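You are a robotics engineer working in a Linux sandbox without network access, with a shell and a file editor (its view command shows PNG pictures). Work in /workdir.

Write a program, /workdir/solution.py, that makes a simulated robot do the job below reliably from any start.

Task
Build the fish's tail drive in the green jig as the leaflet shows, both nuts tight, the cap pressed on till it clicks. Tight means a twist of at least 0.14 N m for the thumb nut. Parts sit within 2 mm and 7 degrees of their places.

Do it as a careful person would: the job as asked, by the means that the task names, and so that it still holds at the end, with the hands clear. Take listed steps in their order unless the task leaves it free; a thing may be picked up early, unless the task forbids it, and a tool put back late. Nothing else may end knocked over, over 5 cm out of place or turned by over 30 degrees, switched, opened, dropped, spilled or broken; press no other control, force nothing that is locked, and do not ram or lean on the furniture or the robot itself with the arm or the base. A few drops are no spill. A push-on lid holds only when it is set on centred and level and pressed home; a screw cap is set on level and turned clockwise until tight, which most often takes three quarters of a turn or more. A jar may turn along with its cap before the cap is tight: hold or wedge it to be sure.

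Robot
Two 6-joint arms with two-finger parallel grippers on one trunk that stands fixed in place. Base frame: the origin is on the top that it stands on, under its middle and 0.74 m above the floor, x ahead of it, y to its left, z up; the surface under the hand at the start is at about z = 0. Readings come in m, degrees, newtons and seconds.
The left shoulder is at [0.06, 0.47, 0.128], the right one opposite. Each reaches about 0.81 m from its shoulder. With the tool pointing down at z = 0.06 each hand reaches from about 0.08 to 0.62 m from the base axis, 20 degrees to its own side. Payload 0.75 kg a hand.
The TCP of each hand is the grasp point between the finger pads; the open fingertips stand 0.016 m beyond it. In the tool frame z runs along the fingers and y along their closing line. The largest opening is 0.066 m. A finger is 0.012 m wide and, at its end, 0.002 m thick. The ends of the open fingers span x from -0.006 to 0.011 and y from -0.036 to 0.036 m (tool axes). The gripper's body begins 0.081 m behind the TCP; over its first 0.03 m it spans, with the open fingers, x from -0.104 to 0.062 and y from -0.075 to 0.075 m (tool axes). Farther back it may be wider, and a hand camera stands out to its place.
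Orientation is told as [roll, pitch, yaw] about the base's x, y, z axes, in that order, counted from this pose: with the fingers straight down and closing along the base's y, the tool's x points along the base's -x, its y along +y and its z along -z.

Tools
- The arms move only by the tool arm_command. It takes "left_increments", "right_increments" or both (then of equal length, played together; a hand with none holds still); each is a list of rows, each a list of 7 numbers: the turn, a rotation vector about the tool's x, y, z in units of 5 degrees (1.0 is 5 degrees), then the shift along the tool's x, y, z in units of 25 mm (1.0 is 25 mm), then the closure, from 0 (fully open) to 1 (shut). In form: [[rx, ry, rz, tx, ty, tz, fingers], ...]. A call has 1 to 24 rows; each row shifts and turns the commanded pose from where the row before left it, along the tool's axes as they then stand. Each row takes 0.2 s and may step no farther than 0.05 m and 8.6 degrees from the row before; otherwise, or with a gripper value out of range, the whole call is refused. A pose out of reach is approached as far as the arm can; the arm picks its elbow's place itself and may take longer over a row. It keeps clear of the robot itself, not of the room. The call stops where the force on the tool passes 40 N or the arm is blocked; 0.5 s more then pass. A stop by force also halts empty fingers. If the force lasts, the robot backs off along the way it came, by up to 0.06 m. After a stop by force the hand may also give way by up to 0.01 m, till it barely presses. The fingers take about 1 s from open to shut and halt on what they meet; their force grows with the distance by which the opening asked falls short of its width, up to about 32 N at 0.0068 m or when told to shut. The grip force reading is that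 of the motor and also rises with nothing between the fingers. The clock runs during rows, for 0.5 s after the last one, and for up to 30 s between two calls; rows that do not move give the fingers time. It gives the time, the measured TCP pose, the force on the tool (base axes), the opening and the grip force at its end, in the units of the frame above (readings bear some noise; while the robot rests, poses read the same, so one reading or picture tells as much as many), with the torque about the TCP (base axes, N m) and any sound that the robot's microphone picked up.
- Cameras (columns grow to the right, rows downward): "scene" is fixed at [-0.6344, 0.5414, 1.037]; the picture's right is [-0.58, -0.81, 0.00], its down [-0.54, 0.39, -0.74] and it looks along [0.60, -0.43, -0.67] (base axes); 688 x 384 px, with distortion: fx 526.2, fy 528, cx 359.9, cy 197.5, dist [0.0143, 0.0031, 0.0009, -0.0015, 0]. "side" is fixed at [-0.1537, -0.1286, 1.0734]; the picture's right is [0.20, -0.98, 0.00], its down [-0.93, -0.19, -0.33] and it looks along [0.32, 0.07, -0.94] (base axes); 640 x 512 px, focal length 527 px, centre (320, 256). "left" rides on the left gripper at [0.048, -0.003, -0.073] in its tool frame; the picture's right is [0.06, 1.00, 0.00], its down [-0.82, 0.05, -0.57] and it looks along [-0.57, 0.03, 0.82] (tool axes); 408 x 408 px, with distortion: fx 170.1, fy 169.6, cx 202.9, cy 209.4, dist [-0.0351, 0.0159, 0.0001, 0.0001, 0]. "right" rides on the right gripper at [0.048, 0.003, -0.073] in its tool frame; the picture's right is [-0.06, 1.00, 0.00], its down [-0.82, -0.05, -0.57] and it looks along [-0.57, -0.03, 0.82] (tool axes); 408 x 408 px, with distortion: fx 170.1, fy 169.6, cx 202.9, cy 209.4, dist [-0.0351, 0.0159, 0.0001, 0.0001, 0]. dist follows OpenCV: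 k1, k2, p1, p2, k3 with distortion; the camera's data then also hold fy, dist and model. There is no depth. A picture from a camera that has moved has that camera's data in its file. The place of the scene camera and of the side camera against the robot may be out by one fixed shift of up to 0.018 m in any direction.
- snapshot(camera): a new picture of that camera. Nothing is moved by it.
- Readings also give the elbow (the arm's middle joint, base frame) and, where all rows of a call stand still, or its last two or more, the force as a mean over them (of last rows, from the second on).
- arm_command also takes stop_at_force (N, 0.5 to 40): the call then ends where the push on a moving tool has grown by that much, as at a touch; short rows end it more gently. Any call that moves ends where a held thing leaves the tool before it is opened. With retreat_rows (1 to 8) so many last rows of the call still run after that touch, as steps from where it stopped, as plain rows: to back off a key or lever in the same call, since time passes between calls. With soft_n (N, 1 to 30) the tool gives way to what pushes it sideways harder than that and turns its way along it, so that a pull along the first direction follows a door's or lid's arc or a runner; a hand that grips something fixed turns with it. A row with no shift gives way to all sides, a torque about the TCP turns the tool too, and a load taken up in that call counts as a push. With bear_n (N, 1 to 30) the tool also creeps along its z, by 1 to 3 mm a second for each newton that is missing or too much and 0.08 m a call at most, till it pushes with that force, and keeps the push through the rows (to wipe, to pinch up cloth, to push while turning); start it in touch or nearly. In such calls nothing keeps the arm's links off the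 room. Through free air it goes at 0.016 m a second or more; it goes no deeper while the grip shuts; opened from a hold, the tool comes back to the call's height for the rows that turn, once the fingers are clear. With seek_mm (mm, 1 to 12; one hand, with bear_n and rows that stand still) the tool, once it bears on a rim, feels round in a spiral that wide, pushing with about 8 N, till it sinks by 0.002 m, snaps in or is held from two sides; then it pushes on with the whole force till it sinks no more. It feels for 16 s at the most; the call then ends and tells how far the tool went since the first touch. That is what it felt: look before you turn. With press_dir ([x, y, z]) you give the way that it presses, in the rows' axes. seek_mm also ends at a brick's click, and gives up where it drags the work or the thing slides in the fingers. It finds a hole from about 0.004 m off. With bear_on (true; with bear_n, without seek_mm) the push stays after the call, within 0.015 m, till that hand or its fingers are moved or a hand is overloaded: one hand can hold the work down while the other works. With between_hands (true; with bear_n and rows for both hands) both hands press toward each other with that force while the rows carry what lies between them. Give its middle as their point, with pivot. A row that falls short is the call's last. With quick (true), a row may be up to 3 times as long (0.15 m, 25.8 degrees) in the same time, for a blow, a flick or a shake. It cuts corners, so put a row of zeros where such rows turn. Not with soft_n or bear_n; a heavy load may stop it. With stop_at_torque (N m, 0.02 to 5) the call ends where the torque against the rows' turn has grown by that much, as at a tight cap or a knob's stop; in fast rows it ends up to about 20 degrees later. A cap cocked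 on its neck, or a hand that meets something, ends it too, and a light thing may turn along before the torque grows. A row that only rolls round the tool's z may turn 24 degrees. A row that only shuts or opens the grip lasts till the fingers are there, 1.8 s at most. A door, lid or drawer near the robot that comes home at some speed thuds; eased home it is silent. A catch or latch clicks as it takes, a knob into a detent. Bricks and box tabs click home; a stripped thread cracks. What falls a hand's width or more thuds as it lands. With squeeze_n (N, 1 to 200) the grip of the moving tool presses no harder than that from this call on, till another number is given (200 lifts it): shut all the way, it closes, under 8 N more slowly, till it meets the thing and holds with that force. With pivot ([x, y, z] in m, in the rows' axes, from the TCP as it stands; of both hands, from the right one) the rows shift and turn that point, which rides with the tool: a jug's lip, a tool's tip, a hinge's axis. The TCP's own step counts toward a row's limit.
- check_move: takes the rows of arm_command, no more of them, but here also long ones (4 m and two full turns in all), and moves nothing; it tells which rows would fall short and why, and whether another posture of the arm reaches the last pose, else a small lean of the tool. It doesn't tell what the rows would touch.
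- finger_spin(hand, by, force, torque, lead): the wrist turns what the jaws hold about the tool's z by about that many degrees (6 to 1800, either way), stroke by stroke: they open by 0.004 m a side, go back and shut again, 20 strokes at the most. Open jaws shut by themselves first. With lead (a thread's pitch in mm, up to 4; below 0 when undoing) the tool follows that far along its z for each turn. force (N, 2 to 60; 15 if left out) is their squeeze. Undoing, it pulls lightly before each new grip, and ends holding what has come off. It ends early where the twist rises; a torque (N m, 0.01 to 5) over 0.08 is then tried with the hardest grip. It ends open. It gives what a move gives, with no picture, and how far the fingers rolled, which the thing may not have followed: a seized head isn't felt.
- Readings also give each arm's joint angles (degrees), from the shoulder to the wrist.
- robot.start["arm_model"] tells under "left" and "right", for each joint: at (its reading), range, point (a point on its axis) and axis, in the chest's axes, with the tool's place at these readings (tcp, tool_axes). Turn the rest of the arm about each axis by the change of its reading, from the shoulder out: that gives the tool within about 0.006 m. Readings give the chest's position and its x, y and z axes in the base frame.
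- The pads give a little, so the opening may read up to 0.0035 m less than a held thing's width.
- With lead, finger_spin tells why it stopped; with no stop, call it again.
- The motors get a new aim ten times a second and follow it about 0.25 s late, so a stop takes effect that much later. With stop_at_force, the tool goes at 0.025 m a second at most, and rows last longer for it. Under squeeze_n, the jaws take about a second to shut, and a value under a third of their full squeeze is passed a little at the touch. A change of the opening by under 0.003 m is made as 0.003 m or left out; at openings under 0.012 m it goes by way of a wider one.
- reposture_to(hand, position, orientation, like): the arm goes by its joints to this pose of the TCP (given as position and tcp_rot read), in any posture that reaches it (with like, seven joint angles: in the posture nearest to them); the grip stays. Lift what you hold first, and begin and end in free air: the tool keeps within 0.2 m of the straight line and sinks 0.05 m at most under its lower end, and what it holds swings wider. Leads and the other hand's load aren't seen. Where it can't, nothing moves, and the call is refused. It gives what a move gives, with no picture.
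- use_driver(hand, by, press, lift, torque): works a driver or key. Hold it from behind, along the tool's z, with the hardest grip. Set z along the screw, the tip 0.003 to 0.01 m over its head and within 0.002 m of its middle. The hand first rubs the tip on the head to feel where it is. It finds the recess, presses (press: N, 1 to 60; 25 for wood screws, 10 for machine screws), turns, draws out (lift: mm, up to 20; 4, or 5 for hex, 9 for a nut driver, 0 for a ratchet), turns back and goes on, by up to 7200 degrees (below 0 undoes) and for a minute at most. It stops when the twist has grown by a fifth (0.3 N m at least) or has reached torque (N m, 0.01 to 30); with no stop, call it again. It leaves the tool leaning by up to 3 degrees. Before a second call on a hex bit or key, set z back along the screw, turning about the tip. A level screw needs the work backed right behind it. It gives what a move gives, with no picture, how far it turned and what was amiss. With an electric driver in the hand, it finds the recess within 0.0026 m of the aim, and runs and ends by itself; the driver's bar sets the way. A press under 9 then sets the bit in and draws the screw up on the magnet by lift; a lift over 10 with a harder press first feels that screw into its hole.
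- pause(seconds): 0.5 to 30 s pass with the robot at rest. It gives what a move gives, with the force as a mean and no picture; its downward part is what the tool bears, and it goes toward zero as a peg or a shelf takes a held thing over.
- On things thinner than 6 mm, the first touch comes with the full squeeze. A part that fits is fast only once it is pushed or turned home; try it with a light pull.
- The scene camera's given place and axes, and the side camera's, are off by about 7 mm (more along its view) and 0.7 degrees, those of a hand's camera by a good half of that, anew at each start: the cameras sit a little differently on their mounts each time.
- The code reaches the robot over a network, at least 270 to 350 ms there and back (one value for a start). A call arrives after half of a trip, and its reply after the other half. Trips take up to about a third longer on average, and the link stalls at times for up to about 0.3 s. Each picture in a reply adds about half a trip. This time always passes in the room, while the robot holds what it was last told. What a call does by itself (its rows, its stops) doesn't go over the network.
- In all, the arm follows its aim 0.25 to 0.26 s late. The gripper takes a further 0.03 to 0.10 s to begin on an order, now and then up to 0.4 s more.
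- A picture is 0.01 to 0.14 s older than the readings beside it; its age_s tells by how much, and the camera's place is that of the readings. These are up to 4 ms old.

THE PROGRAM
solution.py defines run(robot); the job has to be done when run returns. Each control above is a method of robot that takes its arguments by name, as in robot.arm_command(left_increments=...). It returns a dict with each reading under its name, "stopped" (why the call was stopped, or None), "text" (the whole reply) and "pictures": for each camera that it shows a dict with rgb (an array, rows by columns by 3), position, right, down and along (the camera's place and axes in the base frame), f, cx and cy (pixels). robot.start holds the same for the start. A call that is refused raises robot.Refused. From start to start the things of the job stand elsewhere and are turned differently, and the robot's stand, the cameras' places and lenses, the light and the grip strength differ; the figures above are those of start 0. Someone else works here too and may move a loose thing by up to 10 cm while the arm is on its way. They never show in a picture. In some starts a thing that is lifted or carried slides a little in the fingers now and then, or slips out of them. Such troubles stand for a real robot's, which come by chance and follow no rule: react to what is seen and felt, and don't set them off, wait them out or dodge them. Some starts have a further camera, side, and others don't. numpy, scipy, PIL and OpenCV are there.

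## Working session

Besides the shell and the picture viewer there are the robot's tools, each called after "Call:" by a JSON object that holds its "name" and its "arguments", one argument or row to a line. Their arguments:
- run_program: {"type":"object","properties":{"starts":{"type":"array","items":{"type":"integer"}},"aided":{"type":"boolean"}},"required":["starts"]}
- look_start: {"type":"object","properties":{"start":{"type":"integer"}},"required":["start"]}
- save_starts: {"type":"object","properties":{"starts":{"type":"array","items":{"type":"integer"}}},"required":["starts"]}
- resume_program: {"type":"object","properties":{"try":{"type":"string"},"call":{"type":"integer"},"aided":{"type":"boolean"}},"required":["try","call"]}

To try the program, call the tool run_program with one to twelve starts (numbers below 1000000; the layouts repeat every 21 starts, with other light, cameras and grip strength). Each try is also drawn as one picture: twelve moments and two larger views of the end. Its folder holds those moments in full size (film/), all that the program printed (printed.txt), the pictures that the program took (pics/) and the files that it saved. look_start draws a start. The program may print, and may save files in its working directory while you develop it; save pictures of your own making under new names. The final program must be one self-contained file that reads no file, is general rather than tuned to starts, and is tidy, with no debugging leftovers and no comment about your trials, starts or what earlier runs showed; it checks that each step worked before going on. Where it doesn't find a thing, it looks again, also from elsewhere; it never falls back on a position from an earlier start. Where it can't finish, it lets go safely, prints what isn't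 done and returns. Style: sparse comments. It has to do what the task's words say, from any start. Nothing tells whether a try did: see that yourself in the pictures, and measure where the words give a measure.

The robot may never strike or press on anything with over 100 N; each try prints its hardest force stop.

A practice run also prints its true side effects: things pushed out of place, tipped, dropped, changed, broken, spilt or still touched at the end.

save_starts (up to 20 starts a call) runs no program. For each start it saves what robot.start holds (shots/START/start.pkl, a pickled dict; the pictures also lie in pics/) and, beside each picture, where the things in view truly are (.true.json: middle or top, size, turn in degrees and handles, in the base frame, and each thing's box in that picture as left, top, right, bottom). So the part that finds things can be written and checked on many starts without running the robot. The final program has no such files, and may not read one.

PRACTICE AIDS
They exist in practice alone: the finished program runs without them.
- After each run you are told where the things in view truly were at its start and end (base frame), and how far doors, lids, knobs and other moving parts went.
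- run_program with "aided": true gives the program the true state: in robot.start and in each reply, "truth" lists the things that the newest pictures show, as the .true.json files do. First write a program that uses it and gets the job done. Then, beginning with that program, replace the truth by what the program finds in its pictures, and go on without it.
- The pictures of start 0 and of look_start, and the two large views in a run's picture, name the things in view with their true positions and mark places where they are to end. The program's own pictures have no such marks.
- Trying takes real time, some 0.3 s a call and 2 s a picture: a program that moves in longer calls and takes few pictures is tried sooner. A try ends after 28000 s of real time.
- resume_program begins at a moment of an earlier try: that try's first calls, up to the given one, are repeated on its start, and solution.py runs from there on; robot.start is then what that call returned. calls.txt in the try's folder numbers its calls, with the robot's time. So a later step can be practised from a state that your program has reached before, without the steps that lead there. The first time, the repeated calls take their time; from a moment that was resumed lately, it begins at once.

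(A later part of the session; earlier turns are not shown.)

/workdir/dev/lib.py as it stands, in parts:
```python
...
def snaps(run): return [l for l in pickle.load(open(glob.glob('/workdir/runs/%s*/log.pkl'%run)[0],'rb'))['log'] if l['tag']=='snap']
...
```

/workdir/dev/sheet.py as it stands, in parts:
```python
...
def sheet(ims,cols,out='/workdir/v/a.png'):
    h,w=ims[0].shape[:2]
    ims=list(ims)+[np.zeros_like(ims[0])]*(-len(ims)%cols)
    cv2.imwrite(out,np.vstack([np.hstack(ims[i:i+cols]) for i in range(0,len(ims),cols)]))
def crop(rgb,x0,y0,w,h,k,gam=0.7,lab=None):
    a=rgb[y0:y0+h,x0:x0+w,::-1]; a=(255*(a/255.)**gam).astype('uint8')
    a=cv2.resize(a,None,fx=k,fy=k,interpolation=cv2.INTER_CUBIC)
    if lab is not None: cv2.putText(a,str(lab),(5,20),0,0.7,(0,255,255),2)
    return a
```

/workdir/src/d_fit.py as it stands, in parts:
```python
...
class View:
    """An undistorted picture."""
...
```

View /workdir/v/a.png

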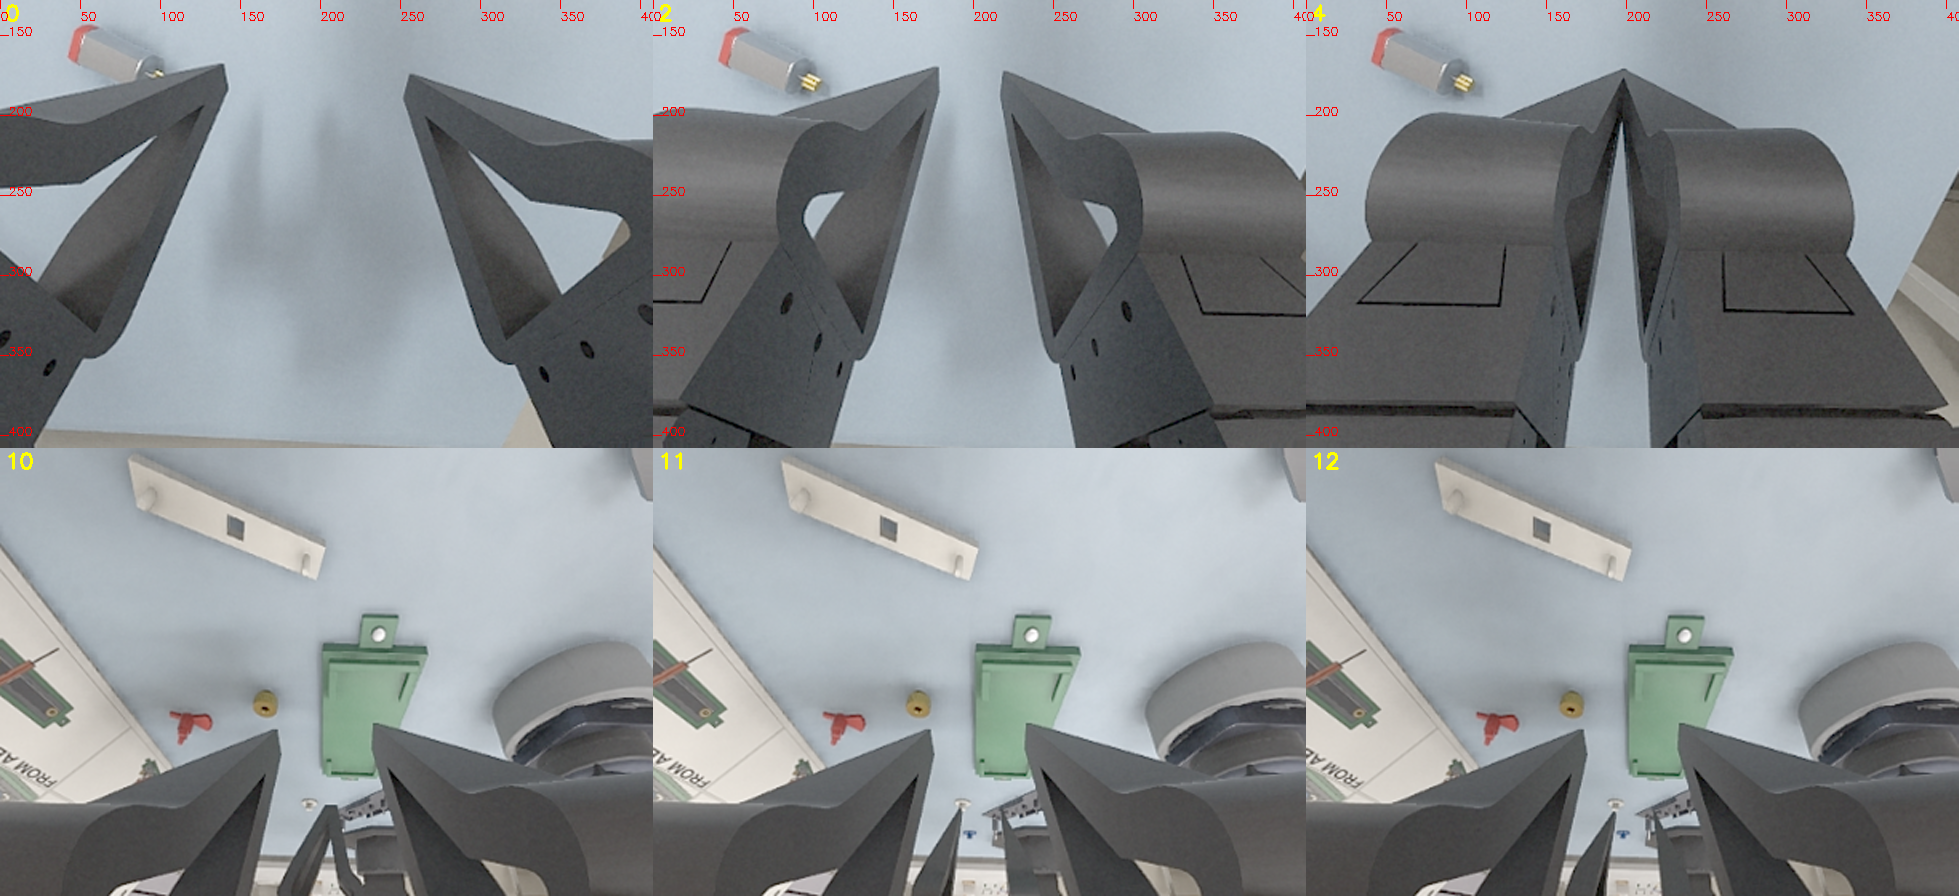

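```bash
cd /workdir; ls; ls src dev runs; wc -l src/* dev/*.py; cat src/a_geom.py src/b_mesh.py
```

```text
dev
pics
runs
shots
solution.py
src
start0
tab.py
v
dev:
__pycache__
an1.py
an2.py
an3.py
kin.py
lib.py
models0.py
plot.py
sheet.py
t1.py
t2.py
x0.py

runs:
003_start2
004_start4
005_start4
006_start4
007_start4
008_start1
008_start15
009_start4

src:
a_geom.py
b_mesh.py
d_fit.py
   81 src/a_geom.py
   81 src/b_mesh.py
  242 src/d_fit.py
   18 dev/an1.py
   12 dev/an2.py
   16 dev/an3.py
   31 dev/kin.py
   19 dev/lib.py
   28 dev/models0.py
   14 dev/plot.py
   10 dev/sheet.py
   11 dev/t1.py
   11 dev/t2.py
   34 dev/x0.py
  608 total
"""Builds the fish's tail drive in the green jig.

Every part is located by fitting a rendered model to pictures of the hand cameras. The same
fits calibrate the arms, and tell after each step whether the part has gone home.
"""
import cv2
import numpy as np
from scipy import sparse
from scipy.spatial.transform import Rotation

MM = 0.001
DEG = np.pi / 180
DOWN = np.diag([-1.0, 1.0, -1.0])
UP = np.array([0.0, 0.0, 1.0])


# ---------------------------------------------------------------- geometry

def turn(v):
    return cv2.Rodrigues(np.asarray(v, float))[0]


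def turn_vector(R):
    return Rotation.from_matrix(R).as_rotvec()


def spin(angle):
    return turn([0, 0, angle])


def pose(R=None, p=(0, 0, 0)):
    T = np.eye(4)
    if R is not None:
        T[:3, :3] = R
    T[:3, 3] = p
    return T


def shift(x=0.0, y=0.0, z=0.0):
    return pose(None, (x, y, z))


def flat(x, y, z, yaw):
    return pose(spin(yaw), (x, y, z))


def inv(T):
    return pose(T[:3, :3].T, -T[:3, :3].T @ T[:3, 3])


def twist(v):
    return pose(turn(v[3:6]), v[:3])


def untwist(T):
    return np.r_[T[:3, 3], turn_vector(T[:3, :3])]


def apply(T, points):
    return np.asarray(points, float) @ T[:3, :3].T + T[:3, 3]


def yaw_of(T):
    return np.arctan2(T[1, 0] - T[0, 1], T[0, 0] + T[1, 1])


def tilt_of(T):
    return np.arccos(np.clip(T[2, 2], -1, 1))


def wrap(angle, period=2 * np.pi):
    return (angle + period / 2) % period - period / 2


def norm(v):
    return float(np.linalg.norm(v))


def jacobian(function, x, step=1e-6):
    base = function(x)
    return base, np.stack([(function(x + step * e) - base) / step for e in np.eye(len(x))], -1)


# ---------------------------------------------------------------- meshes (sizes in mm)

class Mesh:
    """Quads, each with shading terms whose colours are fitted to the picture."""

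    def __init__(self):
        self.faces, self.terms = [], []

    def quad(self, group, corners, smooth=False):
        v = np.array(corners, float)
        n = np.cross(v[2] - v[0], v[3] - v[1])
        if norm(n) < 1e-9:
            return
        n /= norm(n)
        if smooth and abs(n[2]) < 0.95:
            terms = {(group, 'side'): 1.0, (group, 'x'): n[0], (group, 'y'): n[1]}
        else:
            terms = {(group, *np.round(n * 1.4).astype(int).tolist()): 1.0}
        self.faces.append(v * MM)
        self.terms.append(terms)

    def band(self, group, lower, upper, smooth=False):
        for i in range(len(lower)):
            j = (i + 1) % len(lower)
            self.quad(group, [lower[i], lower[j], upper[j], upper[i]], smooth)

    def lid(self, group, loop):
        for i in range(1, len(loop) - 1, 2):
            self.quad(group, [loop[0], loop[i], loop[i + 1], loop[min(i + 2, len(loop) - 1)]])

    def loft(self, group, loops, smooth=False):
        for lower, upper in zip(loops, loops[1:]):
            self.band(group, lower, upper, smooth)
        self.lid(group, loops[-1])
        self.lid(group, loops[0][::-1])

    def box(self, group, x0, x1, y0, y1, z0, z1):
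        (x0, x1), (y0, y1) = sorted((x0, x1)), sorted((y0, y1))
        outline = [(x0, y0), (x1, y0), (x1, y1), (x0, y1)]
        self.loft(group, [lift(outline, z0), lift(outline, z1)])

    def lathe(self, group, x, y, profile, n=16):
        self.loft(group, [lift(circle(r, n, x, y), z) for r, z in profile], True)

    def ring(self, group, outer, inner, z0, z1, smooth=True, walls=True):
        if walls:
            self.band(group, lift(outer, z0), lift(outer, z1), smooth)
        self.band(group, lift(outer, z1), lift(inner, z1))
        self.band(group + ' bore', lift(inner, z1), lift(inner, z0), smooth)
        self.band(group, lift(inner, z0), lift(outer, z0))

    def finish(self):
        self.faces = np.array(self.faces)
        self.keys = list(dict.fromkeys(k for terms in self.terms for k in terms))
        self.shading = np.array([[terms.get(k, 0.0) for k in self.keys] for terms in self.terms], np.float32)
        corners = self.faces.reshape(-1, 3)
        self.low, self.high = corners.min(0), corners.max(0)
        self.points = np.unique(corners.round(4), axis=0)
        return self


def lift(outline, z):
    return np.c_[np.asarray(outline, float), np.full(len(outline), float(z))]


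def circle(r, n, x=0.0, y=0.0):
    a = np.arange(n) * 2 * np.pi / n
    r = r / np.cos(np.pi / n) ** (2 / 3)
    return np.c_[x + r * np.cos(a), y + r * np.sin(a)]


def toothed(root, tip, teeth, first=0, count=None):
    steps = np.arange(first, first + (count or teeth))[:, None] + [-0.32, -0.15, 0.15, 0.32]
    a = steps.ravel() * 2 * np.pi / teeth
    return np.tile([root, tip, tip, root], len(steps))[:, None] * np.c_[np.cos(a), np.sin(a)]


def shrunk(outline, r):
    return r * outline / np.linalg.norm(outline, axis=1)[:, None]
```

```bash
cd /workdir; cat src/d_fit.py dev/lib.py dev/models0.py dev/t1.py dev/sheet.py dev/kin.py dev/x0.py
```

```text
# ---------------------------------------------------------------- rendering and model fitting

class View:
    """An undistorted picture."""

    def __init__(self, picture, blur=0.7):
        self.f, self.cx, self.cy = (float(picture[k]) for k in ('f', 'cx', 'cy'))
        rgb = np.asarray(picture['rgb'])[:, :, :3].astype(np.float32)
        self.h, self.w = rgb.shape[:2]
        ideal = np.array([[self.f, 0, self.cx], [0, self.f, self.cy], [0, 0, 1]])
        real = ideal.copy()
        real[1, 1] = picture.get('fy', self.f)
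        maps = cv2.initUndistortRectifyMap(real, np.asarray(picture.get('dist', np.zeros(5)), float), None,
                                           ideal, (self.w, self.h), cv2.CV_32FC1)
        self.rgb = cv2.remap(rgb, *maps, cv2.INTER_CUBIC, borderMode=cv2.BORDER_REPLICATE)
        axes = np.array([picture['right'], picture['down'], picture['along']], float).T
        u, _, vt = np.linalg.svd(axes)
        self.given = pose(u @ vt, picture['position'])
        self.blur = blur

    def project(self, points):
        points = np.asarray(points, float)
        return points[..., :2] / np.maximum(points[..., 2:], 1e-3) * self.f + [self.cx, self.cy]

    def ray(self, u, v):
        return np.array([(u - self.cx) / self.f, (v - self.cy) / self.f, 1.0])

    def window(self, points, margin):
        points = points[points[:, 2] > 0.01]
        if not len(points):
            return None
        uv = self.project(points)
        x0, y0 = np.maximum(np.floor(uv.min(0) - margin), 0).astype(int)
        x1, y1 = np.minimum(np.ceil(uv.max(0) + margin), [self.w, self.h]).astype(int)
        return (x0, y0, x1 - x0, y1 - y0) if min(x1 - x0, y1 - y0) > 4 else None


def spread(counts):
    owner = np.repeat(np.arange(len(counts)), counts)
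    return owner, np.arange(len(owner)) - np.repeat(np.cumsum(counts) - counts, counts)


def raster(view, quads, window, fine):
    """Index of the nearest quad (0 for none, else index + 1) and inverse depth, at `fine` samples a pixel."""
    w, h = int(window[2] * fine), int(window[3] * fine)
    step = 1 / (fine * view.f)
    x0 = (window[0] - 0.5 - view.cx) / view.f + step / 2
    y0 = (window[1] - 0.5 - view.cy) / view.f + step / 2
    normal = np.cross(quads[:, 2] - quads[:, 0], quads[:, 3] - quads[:, 1])
    offset = (normal * quads[:, 0]).sum(1)
    shown = np.flatnonzero((offset < -1e-13) & (quads[:, :, 2].max(1) > 0.005))
    q, plane = quads[shown], normal[shown] / offset[shown, None]
    rows = (q[:, :, 1] / np.maximum(q[:, :, 2], 1e-6) - y0) / step
    behind = q[:, :, 2].min(1) < 0.001
    top = np.where(behind, 0, np.ceil(rows.min(1)).clip(0, h)).astype(int)
    end = np.where(behind, h, (np.floor(rows.max(1)) + 1).clip(0, h)).astype(int)
    face, row = spread(np.maximum(end - top, 0))
    row += top[face]
    y = y0 + row * step
    edges = np.cross(np.roll(q, -1, 1), q)[face]
    a, rest = edges[:, :, 0], edges[:, :, 1] * y[:, None] + edges[:, :, 2]
    a = np.where(np.abs(a) < 1e-20, 1e-20, a)
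    bound = np.where(np.abs(edges).sum(2) > 0, (-rest / a - x0) / step, -1.0)
    left = np.ceil(np.where(a > 0, bound, -1).max(1)).clip(0, w).astype(int)
    right = (np.floor(np.where(a < 0, bound, w).min(1)) + 1).clip(0, w).astype(int)
    counts = np.maximum(right - left, 0)
    run = np.arange(counts.sum()) - np.repeat(np.cumsum(counts) - counts, counts)
    near = plane[face, 0] * (x0 + left * step) + plane[face, 1] * y + plane[face, 2]
    start = (np.clip(near * 2 ** 24, 0, 2 ** 40).astype(np.int64) << 14) + shown[face] + 1
    slope = np.clip(plane[face, 0] * step * 2 ** 24, -2 ** 30, 2 ** 30).astype(np.int64) << 14
    buffer = np.zeros(w * h, np.int64)
    np.maximum.at(buffer, np.repeat(row * w + left, counts) + run,
                  np.repeat(start, counts) + np.repeat(slope, counts) * run)
    buffer = buffer.reshape(h, w)
    return (buffer & 0x3FFF).astype(np.int32), (buffer >> 14).astype(np.float32) / 2 ** 24


def smooth(image, sigma):
    if sigma < 0.2:
        return image
    return cv2.GaussianBlur(image, (0, 0), sigma, borderType=cv2.BORDER_REPLICATE).reshape(image.shape)


class Match:
    """Compares the edges of rendered bodies, each a (mesh, pose in the camera), with a picture."""

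    def __init__(self, view, bodies, window, scale=1, fine=3):
        self.view, self.bodies, self.scale, self.fine = view, bodies, scale, fine
        x0, y0 = window[:2]
        self.w, self.h = w, h = max(window[2] // scale, 1), max(window[3] // scale, 1)
        self.window = (x0, y0, w * scale, h * scale)
        quads = np.concatenate([apply(T, mesh.faces) for mesh, T in bodies])
        self.index, self.nearness = raster(view, quads, self.window, fine / scale + 1e-9)
        self.owner = np.r_[-1, np.repeat(np.arange(len(bodies)), [len(mesh.faces) for mesh, _ in bodies])]
        self.shading = sparse.block_diag([np.zeros((1, 1))] + [m.shading for m, _ in bodies], 'csr', np.float32)
        self.picture = cv2.resize(view.rgb[y0:y0 + h * scale, x0:x0 + w * scale], (w, h),
                                  interpolation=cv2.INTER_AREA)
        self.sigma = np.hypot(view.blur / scale, 0.5)
        self.edges = self.find_edges()
        marks = np.zeros(h * w, np.uint8)
        for edge in self.edges:
            marks[edge[0]] = 1
        self.used = np.flatnonzero(cv2.dilate(marks.reshape(h, w), np.ones((5, 5), np.uint8)))
        self.solve_colours()

    def find_edges(self):
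        found = []
        for axis, (dy, dx) in enumerate(((0, 1), (1, 0))):
            rows, cols = self.index.shape
            y, x = np.nonzero(self.index[:rows - dy, :cols - dx] != self.index[dy:, dx:])
            a, b = self.index[y, x], self.index[y + dy, x + dx]
            na, nb = self.nearness[y, x], self.nearness[y + dy, x + dx]
            owner = self.owner[np.where(na > nb, a, b)]
            u = (x + 0.5 + dx / 2) * self.scale / self.fine + self.window[0] - 0.5
            v = (y + 0.5 + dy / 2) * self.scale / self.fine + self.window[1] - 0.5
            cell = y // self.fine * self.w + x // self.fine
            across = (x + dx) // self.fine + (y + dy) // self.fine * self.w
            found.append((cell, across, a, b, owner, (u - self.view.cx) / self.view.f,
                          (v - self.view.cy) / self.view.f, np.maximum(na, nb), axis))
        return found

    def band_pass(self, image, sigma):
        low = smooth(image, sigma)
        return (low - smooth(low, 1.6)).reshape(self.w * self.h, -1)[self.used]

    def coverage(self):
        n = self.fine
        by_pixel = self.index.reshape(self.h, n, self.w, n).transpose(0, 2, 1, 3).ravel()
        return sparse.csr_matrix((np.full(len(by_pixel), 1 / n ** 2, np.float32), by_pixel,
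                                  np.arange(0, len(by_pixel) + 1, n * n)), (self.w * self.h, len(self.owner)))

    def solve_colours(self):
        self.seen = self.band_pass(self.picture, 0.5)
        self.colours = np.zeros((len(self.owner), 3), np.float32)
        self.error, self.weight, self.noise = self.seen, np.ones(len(self.used), np.float32), 1.0
        self.cover = self.coverage()
        terms = (self.cover @ self.shading).tocsc()
        present = np.flatnonzero(np.diff(terms.indptr))
        if not len(present) or len(self.used) < 20:
            return
        basis = self.band_pass(terms[:, present].toarray(order='C').reshape(self.h, self.w, -1), self.sigma)
        for _ in range(3):
            weighted = basis.T * self.weight
            solution = np.linalg.solve(weighted @ basis + 0.01 * np.eye(len(present)), weighted @ self.seen)
            self.error = self.seen - basis @ solution.astype(np.float32)
            power = (self.error ** 2).mean(1)
            self.noise = max(float(np.sqrt(np.median(power))) * 1.3, 0.15)
            local = np.zeros(self.h * self.w, np.float32)
            local[self.used] = power
            local = smooth(local.reshape(self.h, self.w), 1.2).ravel()[self.used]
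            self.weight = 1 / (1 + local / (2 * self.noise) ** 2)
        self.colours = (self.shading[:, present] @ solution).astype(np.float32)

    def slopes(self, body):
        """Change of the band-passed rendering with a twist of that body in the camera frame."""
        total = np.zeros((self.h * self.w, 18), np.float32)
        for cell, across, a, b, owner, x, y, near, axis in self.edges:
            k = np.flatnonzero(owner == body)
            x, y, near, zero = x[k], y[k], near[k], np.zeros(len(k))
            flow = ([near, zero, -x * near, -x * y, 1 + x * x, -y] if axis == 0 else
                    [zero, near, -y * near, -1 - y * y, x * y, x])
            jump = (self.colours[a[k]] - self.colours[b[k]]) * (self.view.f / self.scale / self.fine / 2)
            change = (jump[:, :, None] * np.stack(flow, 1)[:, None, :]).reshape(-1, 18).astype(np.float32)
            both = sparse.csc_matrix((np.ones(2 * len(k), np.float32), np.c_[cell[k], across[k]].ravel(),
                                      np.arange(0, 2 * len(k) + 1, 2)), (self.h * self.w, len(k)))
            total += both @ change
        return self.band_pass(total.reshape(self.h, self.w, 18), self.sigma).reshape(-1, 6)

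    def mask(self, body):
        return (self.cover @ (self.owner == body).astype(np.float32)).reshape(self.h, self.w)

    def gain(self):
        """Edge energy that the rendering explains."""
        return float((self.seen ** 2).sum() - (self.error ** 2).sum())

    def share(self, body):
        """Part of the edge energy along that body's edges that the rendering explains."""
        near = np.zeros(self.h * self.w, np.float32)
        for edge in self.edges:
            near[edge[0][edge[4] == body]] = 1
        near = cv2.dilate(near.reshape(self.h, self.w), np.ones((3, 3), np.uint8)).ravel()[self.used]
        return float(1 - (near @ (self.error ** 2).sum(1) + 1) / (near @ (self.seen ** 2).sum(1) + 1))


class Shot:
    """A view, the meshes in it, and their poses in the camera as a function of the unknowns."""

    def __init__(self, view, meshes, poses, framed=(0,), limit=None):
        self.view, self.meshes, self.poses, self.framed, self.limit = view, meshes, poses, framed, limit

    def match(self, x, scale=1, window=None):
        placed = self.poses(x)
        window = window or self.frame(x, scale)
        if window is None:
            return None
        fine = 4 if window[2] * window[3] < 12000 * scale ** 2 else 3
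        return Match(self.view, list(zip(self.meshes, placed)), window, scale, fine)

    def frame(self, x, scale=1):
        placed = self.poses(x)
        points = np.concatenate([apply(placed[i], self.meshes[i].points) for i in self.framed])
        window = self.view.window(points, 5 * scale + 2)
        if window and self.limit:
            x0, y0 = np.maximum(window[:2], self.limit[:2])
            x1, y1 = np.minimum(np.add(window[:2], window[2:]), np.add(self.limit[:2], self.limit[2:]))
            window = (x0, y0, x1 - x0, y1 - y0) if min(x1 - x0, y1 - y0) > 4 else None
        return window

    def equations(self, x, scale):
        self.last = match = self.match(x, scale)
        if match is None or len(match.used) < 20:
            return 0.0, 0.0
        placed = self.poses(x)
        moved = [self.poses(x + 1e-6 * e) for e in np.eye(len(x))]
        J = np.zeros((3 * len(match.used), len(x)), np.float32)
        for body, T in enumerate(placed):
            D = np.array([m[body] @ inv(T) - np.eye(4) for m in moved]) / 1e-6
            chain = np.stack([D[:, 0, 3], D[:, 1, 3], D[:, 2, 3], D[:, 2, 1], D[:, 0, 2], D[:, 1, 0]])
            if np.abs(chain).max() > 1e-4:
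                J += match.slopes(body) @ chain.astype(np.float32)
        # Neighbouring pixels and the three colours are far from independent.
        weighted = J.T * (np.repeat(match.weight, 3) / (match.noise ** 2 * 40))
        return (weighted @ J).astype(float), (weighted @ match.error.ravel()).astype(float)


def fit(shots, sigma, start=None, scales=(2, 1), rounds=8):
    """Gauss-Newton for unknowns with a prior of zero and the given spread; gives them and their information."""
    sigma = np.asarray(sigma, float)
    prior = np.diag(sigma ** -2.0) if sigma.ndim == 1 else np.linalg.inv(sigma)
    x = np.zeros(len(sigma)) if start is None else np.array(start, float)
    H = np.zeros_like(prior)
    for scale in scales:
        for _ in range(rounds):
            parts = [shot.equations(x, scale) for shot in shots]
            H = sum(p[0] for p in parts) + np.zeros_like(prior)
            step = np.linalg.solve(H + prior, sum(p[1] for p in parts) - prior @ x)
            x = x + 1.2 * step
            if step @ (H + prior) @ step < (0.5 if scale == scales[-1] else 3.0):
                break
    return x, H
import glob,pickle,sys,time,inspect
sys.path.insert(0,'/workdir/dev')
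from sheet import *
for _f in sorted(glob.glob('/workdir/src/*.py')): exec(compile(open(_f).read(),_f,'exec'))
np.set_printoptions(precision=2,suppress=True,linewidth=200)
def snaps(run): return [l for l in pickle.load(open(glob.glob('/workdir/runs/%s*/log.pkl'%run)[0],'rb'))['log'] if l['tag']=='snap']
def truth_pose(l,name,near=None):
    c=[t for t in l['truth'] if t['name']==name]
    if near is not None: c.sort(key=lambda t:norm(np.array(t['centre'][:2])-near))
    t=c[0]; return flat(t['centre'][0],t['centre'][1],t['foot_top_z'][0],t['yaw']*DEG)
def overlay(view,bodies,window,k=4,gam=0.6,lab=None,alpha=0.6):
    x0,y0,w,h=window
    a=crop(view.rgb.clip(0,255),x0,y0,w,h,k,gam,lab)
    quads=np.concatenate([apply(T,m.faces) for m,T in bodies])
    idx,_=raster(view,quads,window,k)
    labs=np.r_[0,np.concatenate([1+1000*i+np.argmax(m.shading>0.999,1) for i,(m,T) in enumerate(bodies)])][idx]
    e=np.zeros(idx.shape,bool); e[:,:-1]|=labs[:,:-1]!=labs[:,1:]; e[:-1]|=labs[:-1]!=labs[1:]
    a[e]=(a[e]*(1-alpha)+alpha*np.array([0,255,255])).astype('uint8')
    return a
# parametric models for offline measurement
def jig_mesh(L=94,W=39,H=8,wx=80.6,wy=26.6,t=5,wh=13,wl=56,tl=116,tw=12,th=4,sx=106,sr=4.5,sh=5.5):
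    m=Mesh()
    m.box('plate',-L,L,-W,W,0,H)
    for s in (-1,1):
        m.box('wall%d'%s,s*wx,s*(wx+t),-wy-t,wy+t,H,wh)
        for k in (-1,1): m.box('wall%d'%s,s*wl,s*wx,k*wy,k*(wy+t),H,wh)
        m.box('tab%d'%s,s*L,s*tl,-tw,tw,0,th)
        m.lathe('screw%d'%s,s*sx,0,[(sr,th),(sr,sh)])
    return m.finish()
def chassis_mesh(L=80,W=26,H=3,rl=31,rt=3,rh=12,px=71,pr=6,ph=29,sr=3,sh=47,c1=-9,c2=8,c3=33,p1r=1.5,p1h=12,b2r=3.5,b2h=10,p2h=19,b3r=3.8,b3h=16,p3h=25,
                 qx=45,qy=8,qr=1.7,qh=20,m0=-57.5,m1=-26,my=10.6,mt=2.5,mh=12,ml=6,mh2=9,gy=5):
    m=Mesh()
    m.box('plate',-L,L,-W,W,0,H)
    for k in (-1,1):
        m.box('rail%d'%k,-rl,rl,k*W,k*(W-rt),H,rh)
        m.lathe('post%d'%k,k*px,0,[(pr,H),(pr,ph)])
        m.lathe('stud%d'%k,k*px,0,[(sr,ph),(sr,sh-1.2),(sr-1,sh)])
        m.lathe('stop',qx,k*qy,[(qr,H),(qr,qh)],12)
        m.box('side',m0,m0+ml,k*my,k*(my+mt),H,mh2)
        m.box('side',m1-ml,m1,k*my,k*(my+mt),H,mh2)
        m.box('front',m1,m1+mt,k*gy,k*(my+mt),H,mh)
    m.box('back',m0-mt,m0,-my-mt,my+mt,H,mh)
    m.lathe('boss2',c2,0,[(b2r,H),(b2r,b2h)])
    m.lathe('boss3',c3,0,[(b3r,H),(b3r,b3h)])
    for i,(c,a,b) in enumerate(((c1,H,p1h),(c2,b2h,p2h),(c3,b3h,p3h))):
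        m.lathe('pin%d'%i,c,0,[(p1r,a),(p1r,b-0.8),(p1r-0.6,b)],12)
    return m.finish()
exec(open('/workdir/dev/lib.py').read()); exec(open('/workdir/dev/models0.py').read())
S=snaps('004')[:6]+snaps('007')[11:16]
m=chassis_mesh(); out=[]
for l in S:
    v=View(l['pic']); T0=inv(v.given)@truth_pose(l,'drive chassis')
    sh=Shot(v,[m],lambda x:[T0@twist(x)])
    t=time.time()
    x,H=fit([sh],[.01]*3+[.1]*3,scales=(6,4,2,1))
    print(x[:3]*1000,x[3:]/DEG,sh.last.share(0),sh.last.noise,np.sqrt(np.diag(np.linalg.inv(H)))*1000,time.time()-t)
    out.append(overlay(v,[(m,T0@twist(x))],(44,20,320,220),3))
sheet([out[i] for i in (1,3,7,9)],2)
import cv2,numpy as np
def sheet(ims,cols,out='/workdir/v/a.png'):
    h,w=ims[0].shape[:2]
    ims=list(ims)+[np.zeros_like(ims[0])]*(-len(ims)%cols)
    cv2.imwrite(out,np.vstack([np.hstack(ims[i:i+cols]) for i in range(0,len(ims),cols)]))
def crop(rgb,x0,y0,w,h,k,gam=0.7,lab=None):
    a=rgb[y0:y0+h,x0:x0+w,::-1]; a=(255*(a/255.)**gam).astype('uint8')
    a=cv2.resize(a,None,fx=k,fy=k,interpolation=cv2.INTER_CUBIC)
    if lab is not None: cv2.putText(a,str(lab),(5,20),0,0.7,(0,255,255),2)
    return a
import numpy as np
from scipy.spatial.transform import Rotation as Rot
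R0=np.diag([-1.,1,-1])
def rpy(r): return Rot.from_euler('xyz',r,degrees=True).as_matrix()@R0
def torpy(R): return Rot.from_matrix(R@R0).as_euler('xyz',degrees=True)
def expm(v): return Rot.from_rotvec(v).as_matrix()
def logm(R): return Rot.from_matrix(R).as_rotvec()
J6=[0,1,3,4,5,6]
class Kin:
    def __init__(s,start,h):
        m=start['arm_model'][h]
        s.q0=np.radians(np.array(m['at'])[J6]); s.pt=np.array(m['point'])[J6]+[0,0,0.128]
        s.ax=np.array(m['axis'])[J6]; s.ax/=np.linalg.norm(s.ax,axis=1)[:,None]
        s.p=np.array(m['tcp'])+[0,0,0.128]
        u,_,v=np.linalg.svd(np.array(m['tool_axes']).T); s.R=u@v
    def fk(s,q,jac=False):
        R=np.eye(3);t=np.zeros(3);A=[];P=[]
        for i in range(6):
            A.append(R@s.ax[i]);P.append(R@s.pt[i]+t)
            E=expm(s.ax[i]*(q[i]-s.q0[i])); t=t+R@(s.pt[i]-E@s.pt[i]); R=R@E
        p=R@s.p+t
        if jac:
            A=np.array(A);P=np.array(P); return p,R@s.R,np.vstack([np.cross(A,p-P).T,A.T])
        return p,R@s.R
    def ik(s,p,R,q):
        q=q.copy()
        for i in range(20):
            a,b,J=s.fk(q,True); e=np.r_[p-a,logm(R@b.T)]
            q+=np.linalg.solve(J,e)
            if np.abs(e).max()<1e-7: break
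        return q
import numpy as np, pickle
from scipy.spatial.transform import Rotation as Rot
R0=np.diag([-1.,1,-1])
def rpy(r): return Rot.from_euler('xyz',r,degrees=True).as_matrix()@R0
def torpy(R): return Rot.from_matrix(R@R0).as_euler('xyz',degrees=True)
def rows(p0,Ra,p1,Rb,g,step=0.03,rs=7):
    rv=Rot.from_matrix(Ra.T@Rb).as_rotvec(degrees=True)
    n=int(max(1,np.ceil(np.linalg.norm(p1-p0)/step),np.ceil(np.linalg.norm(rv)/rs)))
    out=[];R=Ra
    for i in range(n):
        out.append([*(rv/n/5),*(R.T@(p1-p0)/n/0.025),g]); R=R@Rot.from_rotvec(rv/n,degrees=True).as_matrix()
    return [[float(x) for x in r] for r in out]
class X:
    def __init__(s,robot):
        s.r=robot; s.s=robot.start; s.cmd={}; s.log=[]; s.g={'left':0,'right':0}
        for h in ('left','right'): s.cmd[h]=(np.array(s.s[h+'_position']),rpy([0,0,0]))
    def rec(s,tag,h):
        s.log.append(dict(tag=tag,h=h,cmd=s.cmd[h],s={k:v for k,v in s.s.items() if k not in('text','pictures')}))
    def repost(s,h,p,r):
        s.s=s.r.reposture_to(hand=h,position=list(p),orientation=list(r)); s.cmd[h]=(np.array(p,float),rpy(r)); s.rec('repost',h)
    def go(s,h,p,r,g=None,still=0,tag='go',**kw):
        if g is not None: s.g[h]=g
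        R=rpy(r) if np.ndim(r)==1 else r
        rr=rows(*s.cmd[h],np.array(p,float),R,s.g[h])+[[0]*6+[s.g[h]]]*still
        for i in range(0,len(rr),24):
            s.s=s.r.arm_command(**{h+'_increments':rr[i:i+24]},**kw)
            bad=s.s['stopped'] or [v for k,v in s.s.items() if 'out of reach' in k]
            if bad:
                print('STOP',h,p,bad); s.cmd[h]=(np.array(s.s[h+'_position']),rpy(s.s[h+'_tcp_rot'])); s.rec('stop',h); return False
        s.cmd[h]=(np.array(p,float),R); s.rec(tag,h); return True
    def snap(s,c,tag=''):
        r=s.r.snapshot(camera=c)
        s.log.append(dict(tag='snap',name=tag,h=c,pic=r['pictures'][c],truth=r.get('truth'),cmd=s.cmd.get(c),s={k:v for k,v in s.s.items() if k not in('text','pictures')}))
    def save(s): pickle.dump(dict(log=s.log,start=s.r.start),open('log.pkl','wb'))
```

View /workdir/start0/pics/000_side.png

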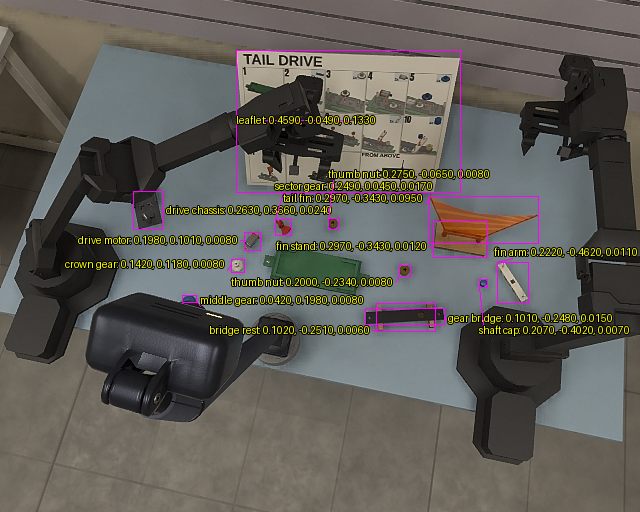

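```bash
cd /workdir; cat > dev/t3.py <<'E'
exec(open('/workdir/dev/lib.py').read())
S=snaps('004')[:10]+snaps('007')
ims=[crop(View(l['pic']).rgb.clip(0,255),0,0,408,408,1,0.7,i) for i,l in enumerate(S)]
sheet([ims[i] for i in (0,2,4,6,9,10,13,16,18,22,27,30,33,36,39,42,44,46,48,50)],5)
print(len(S))
E
python dev/t3.py
```

```text
51
```

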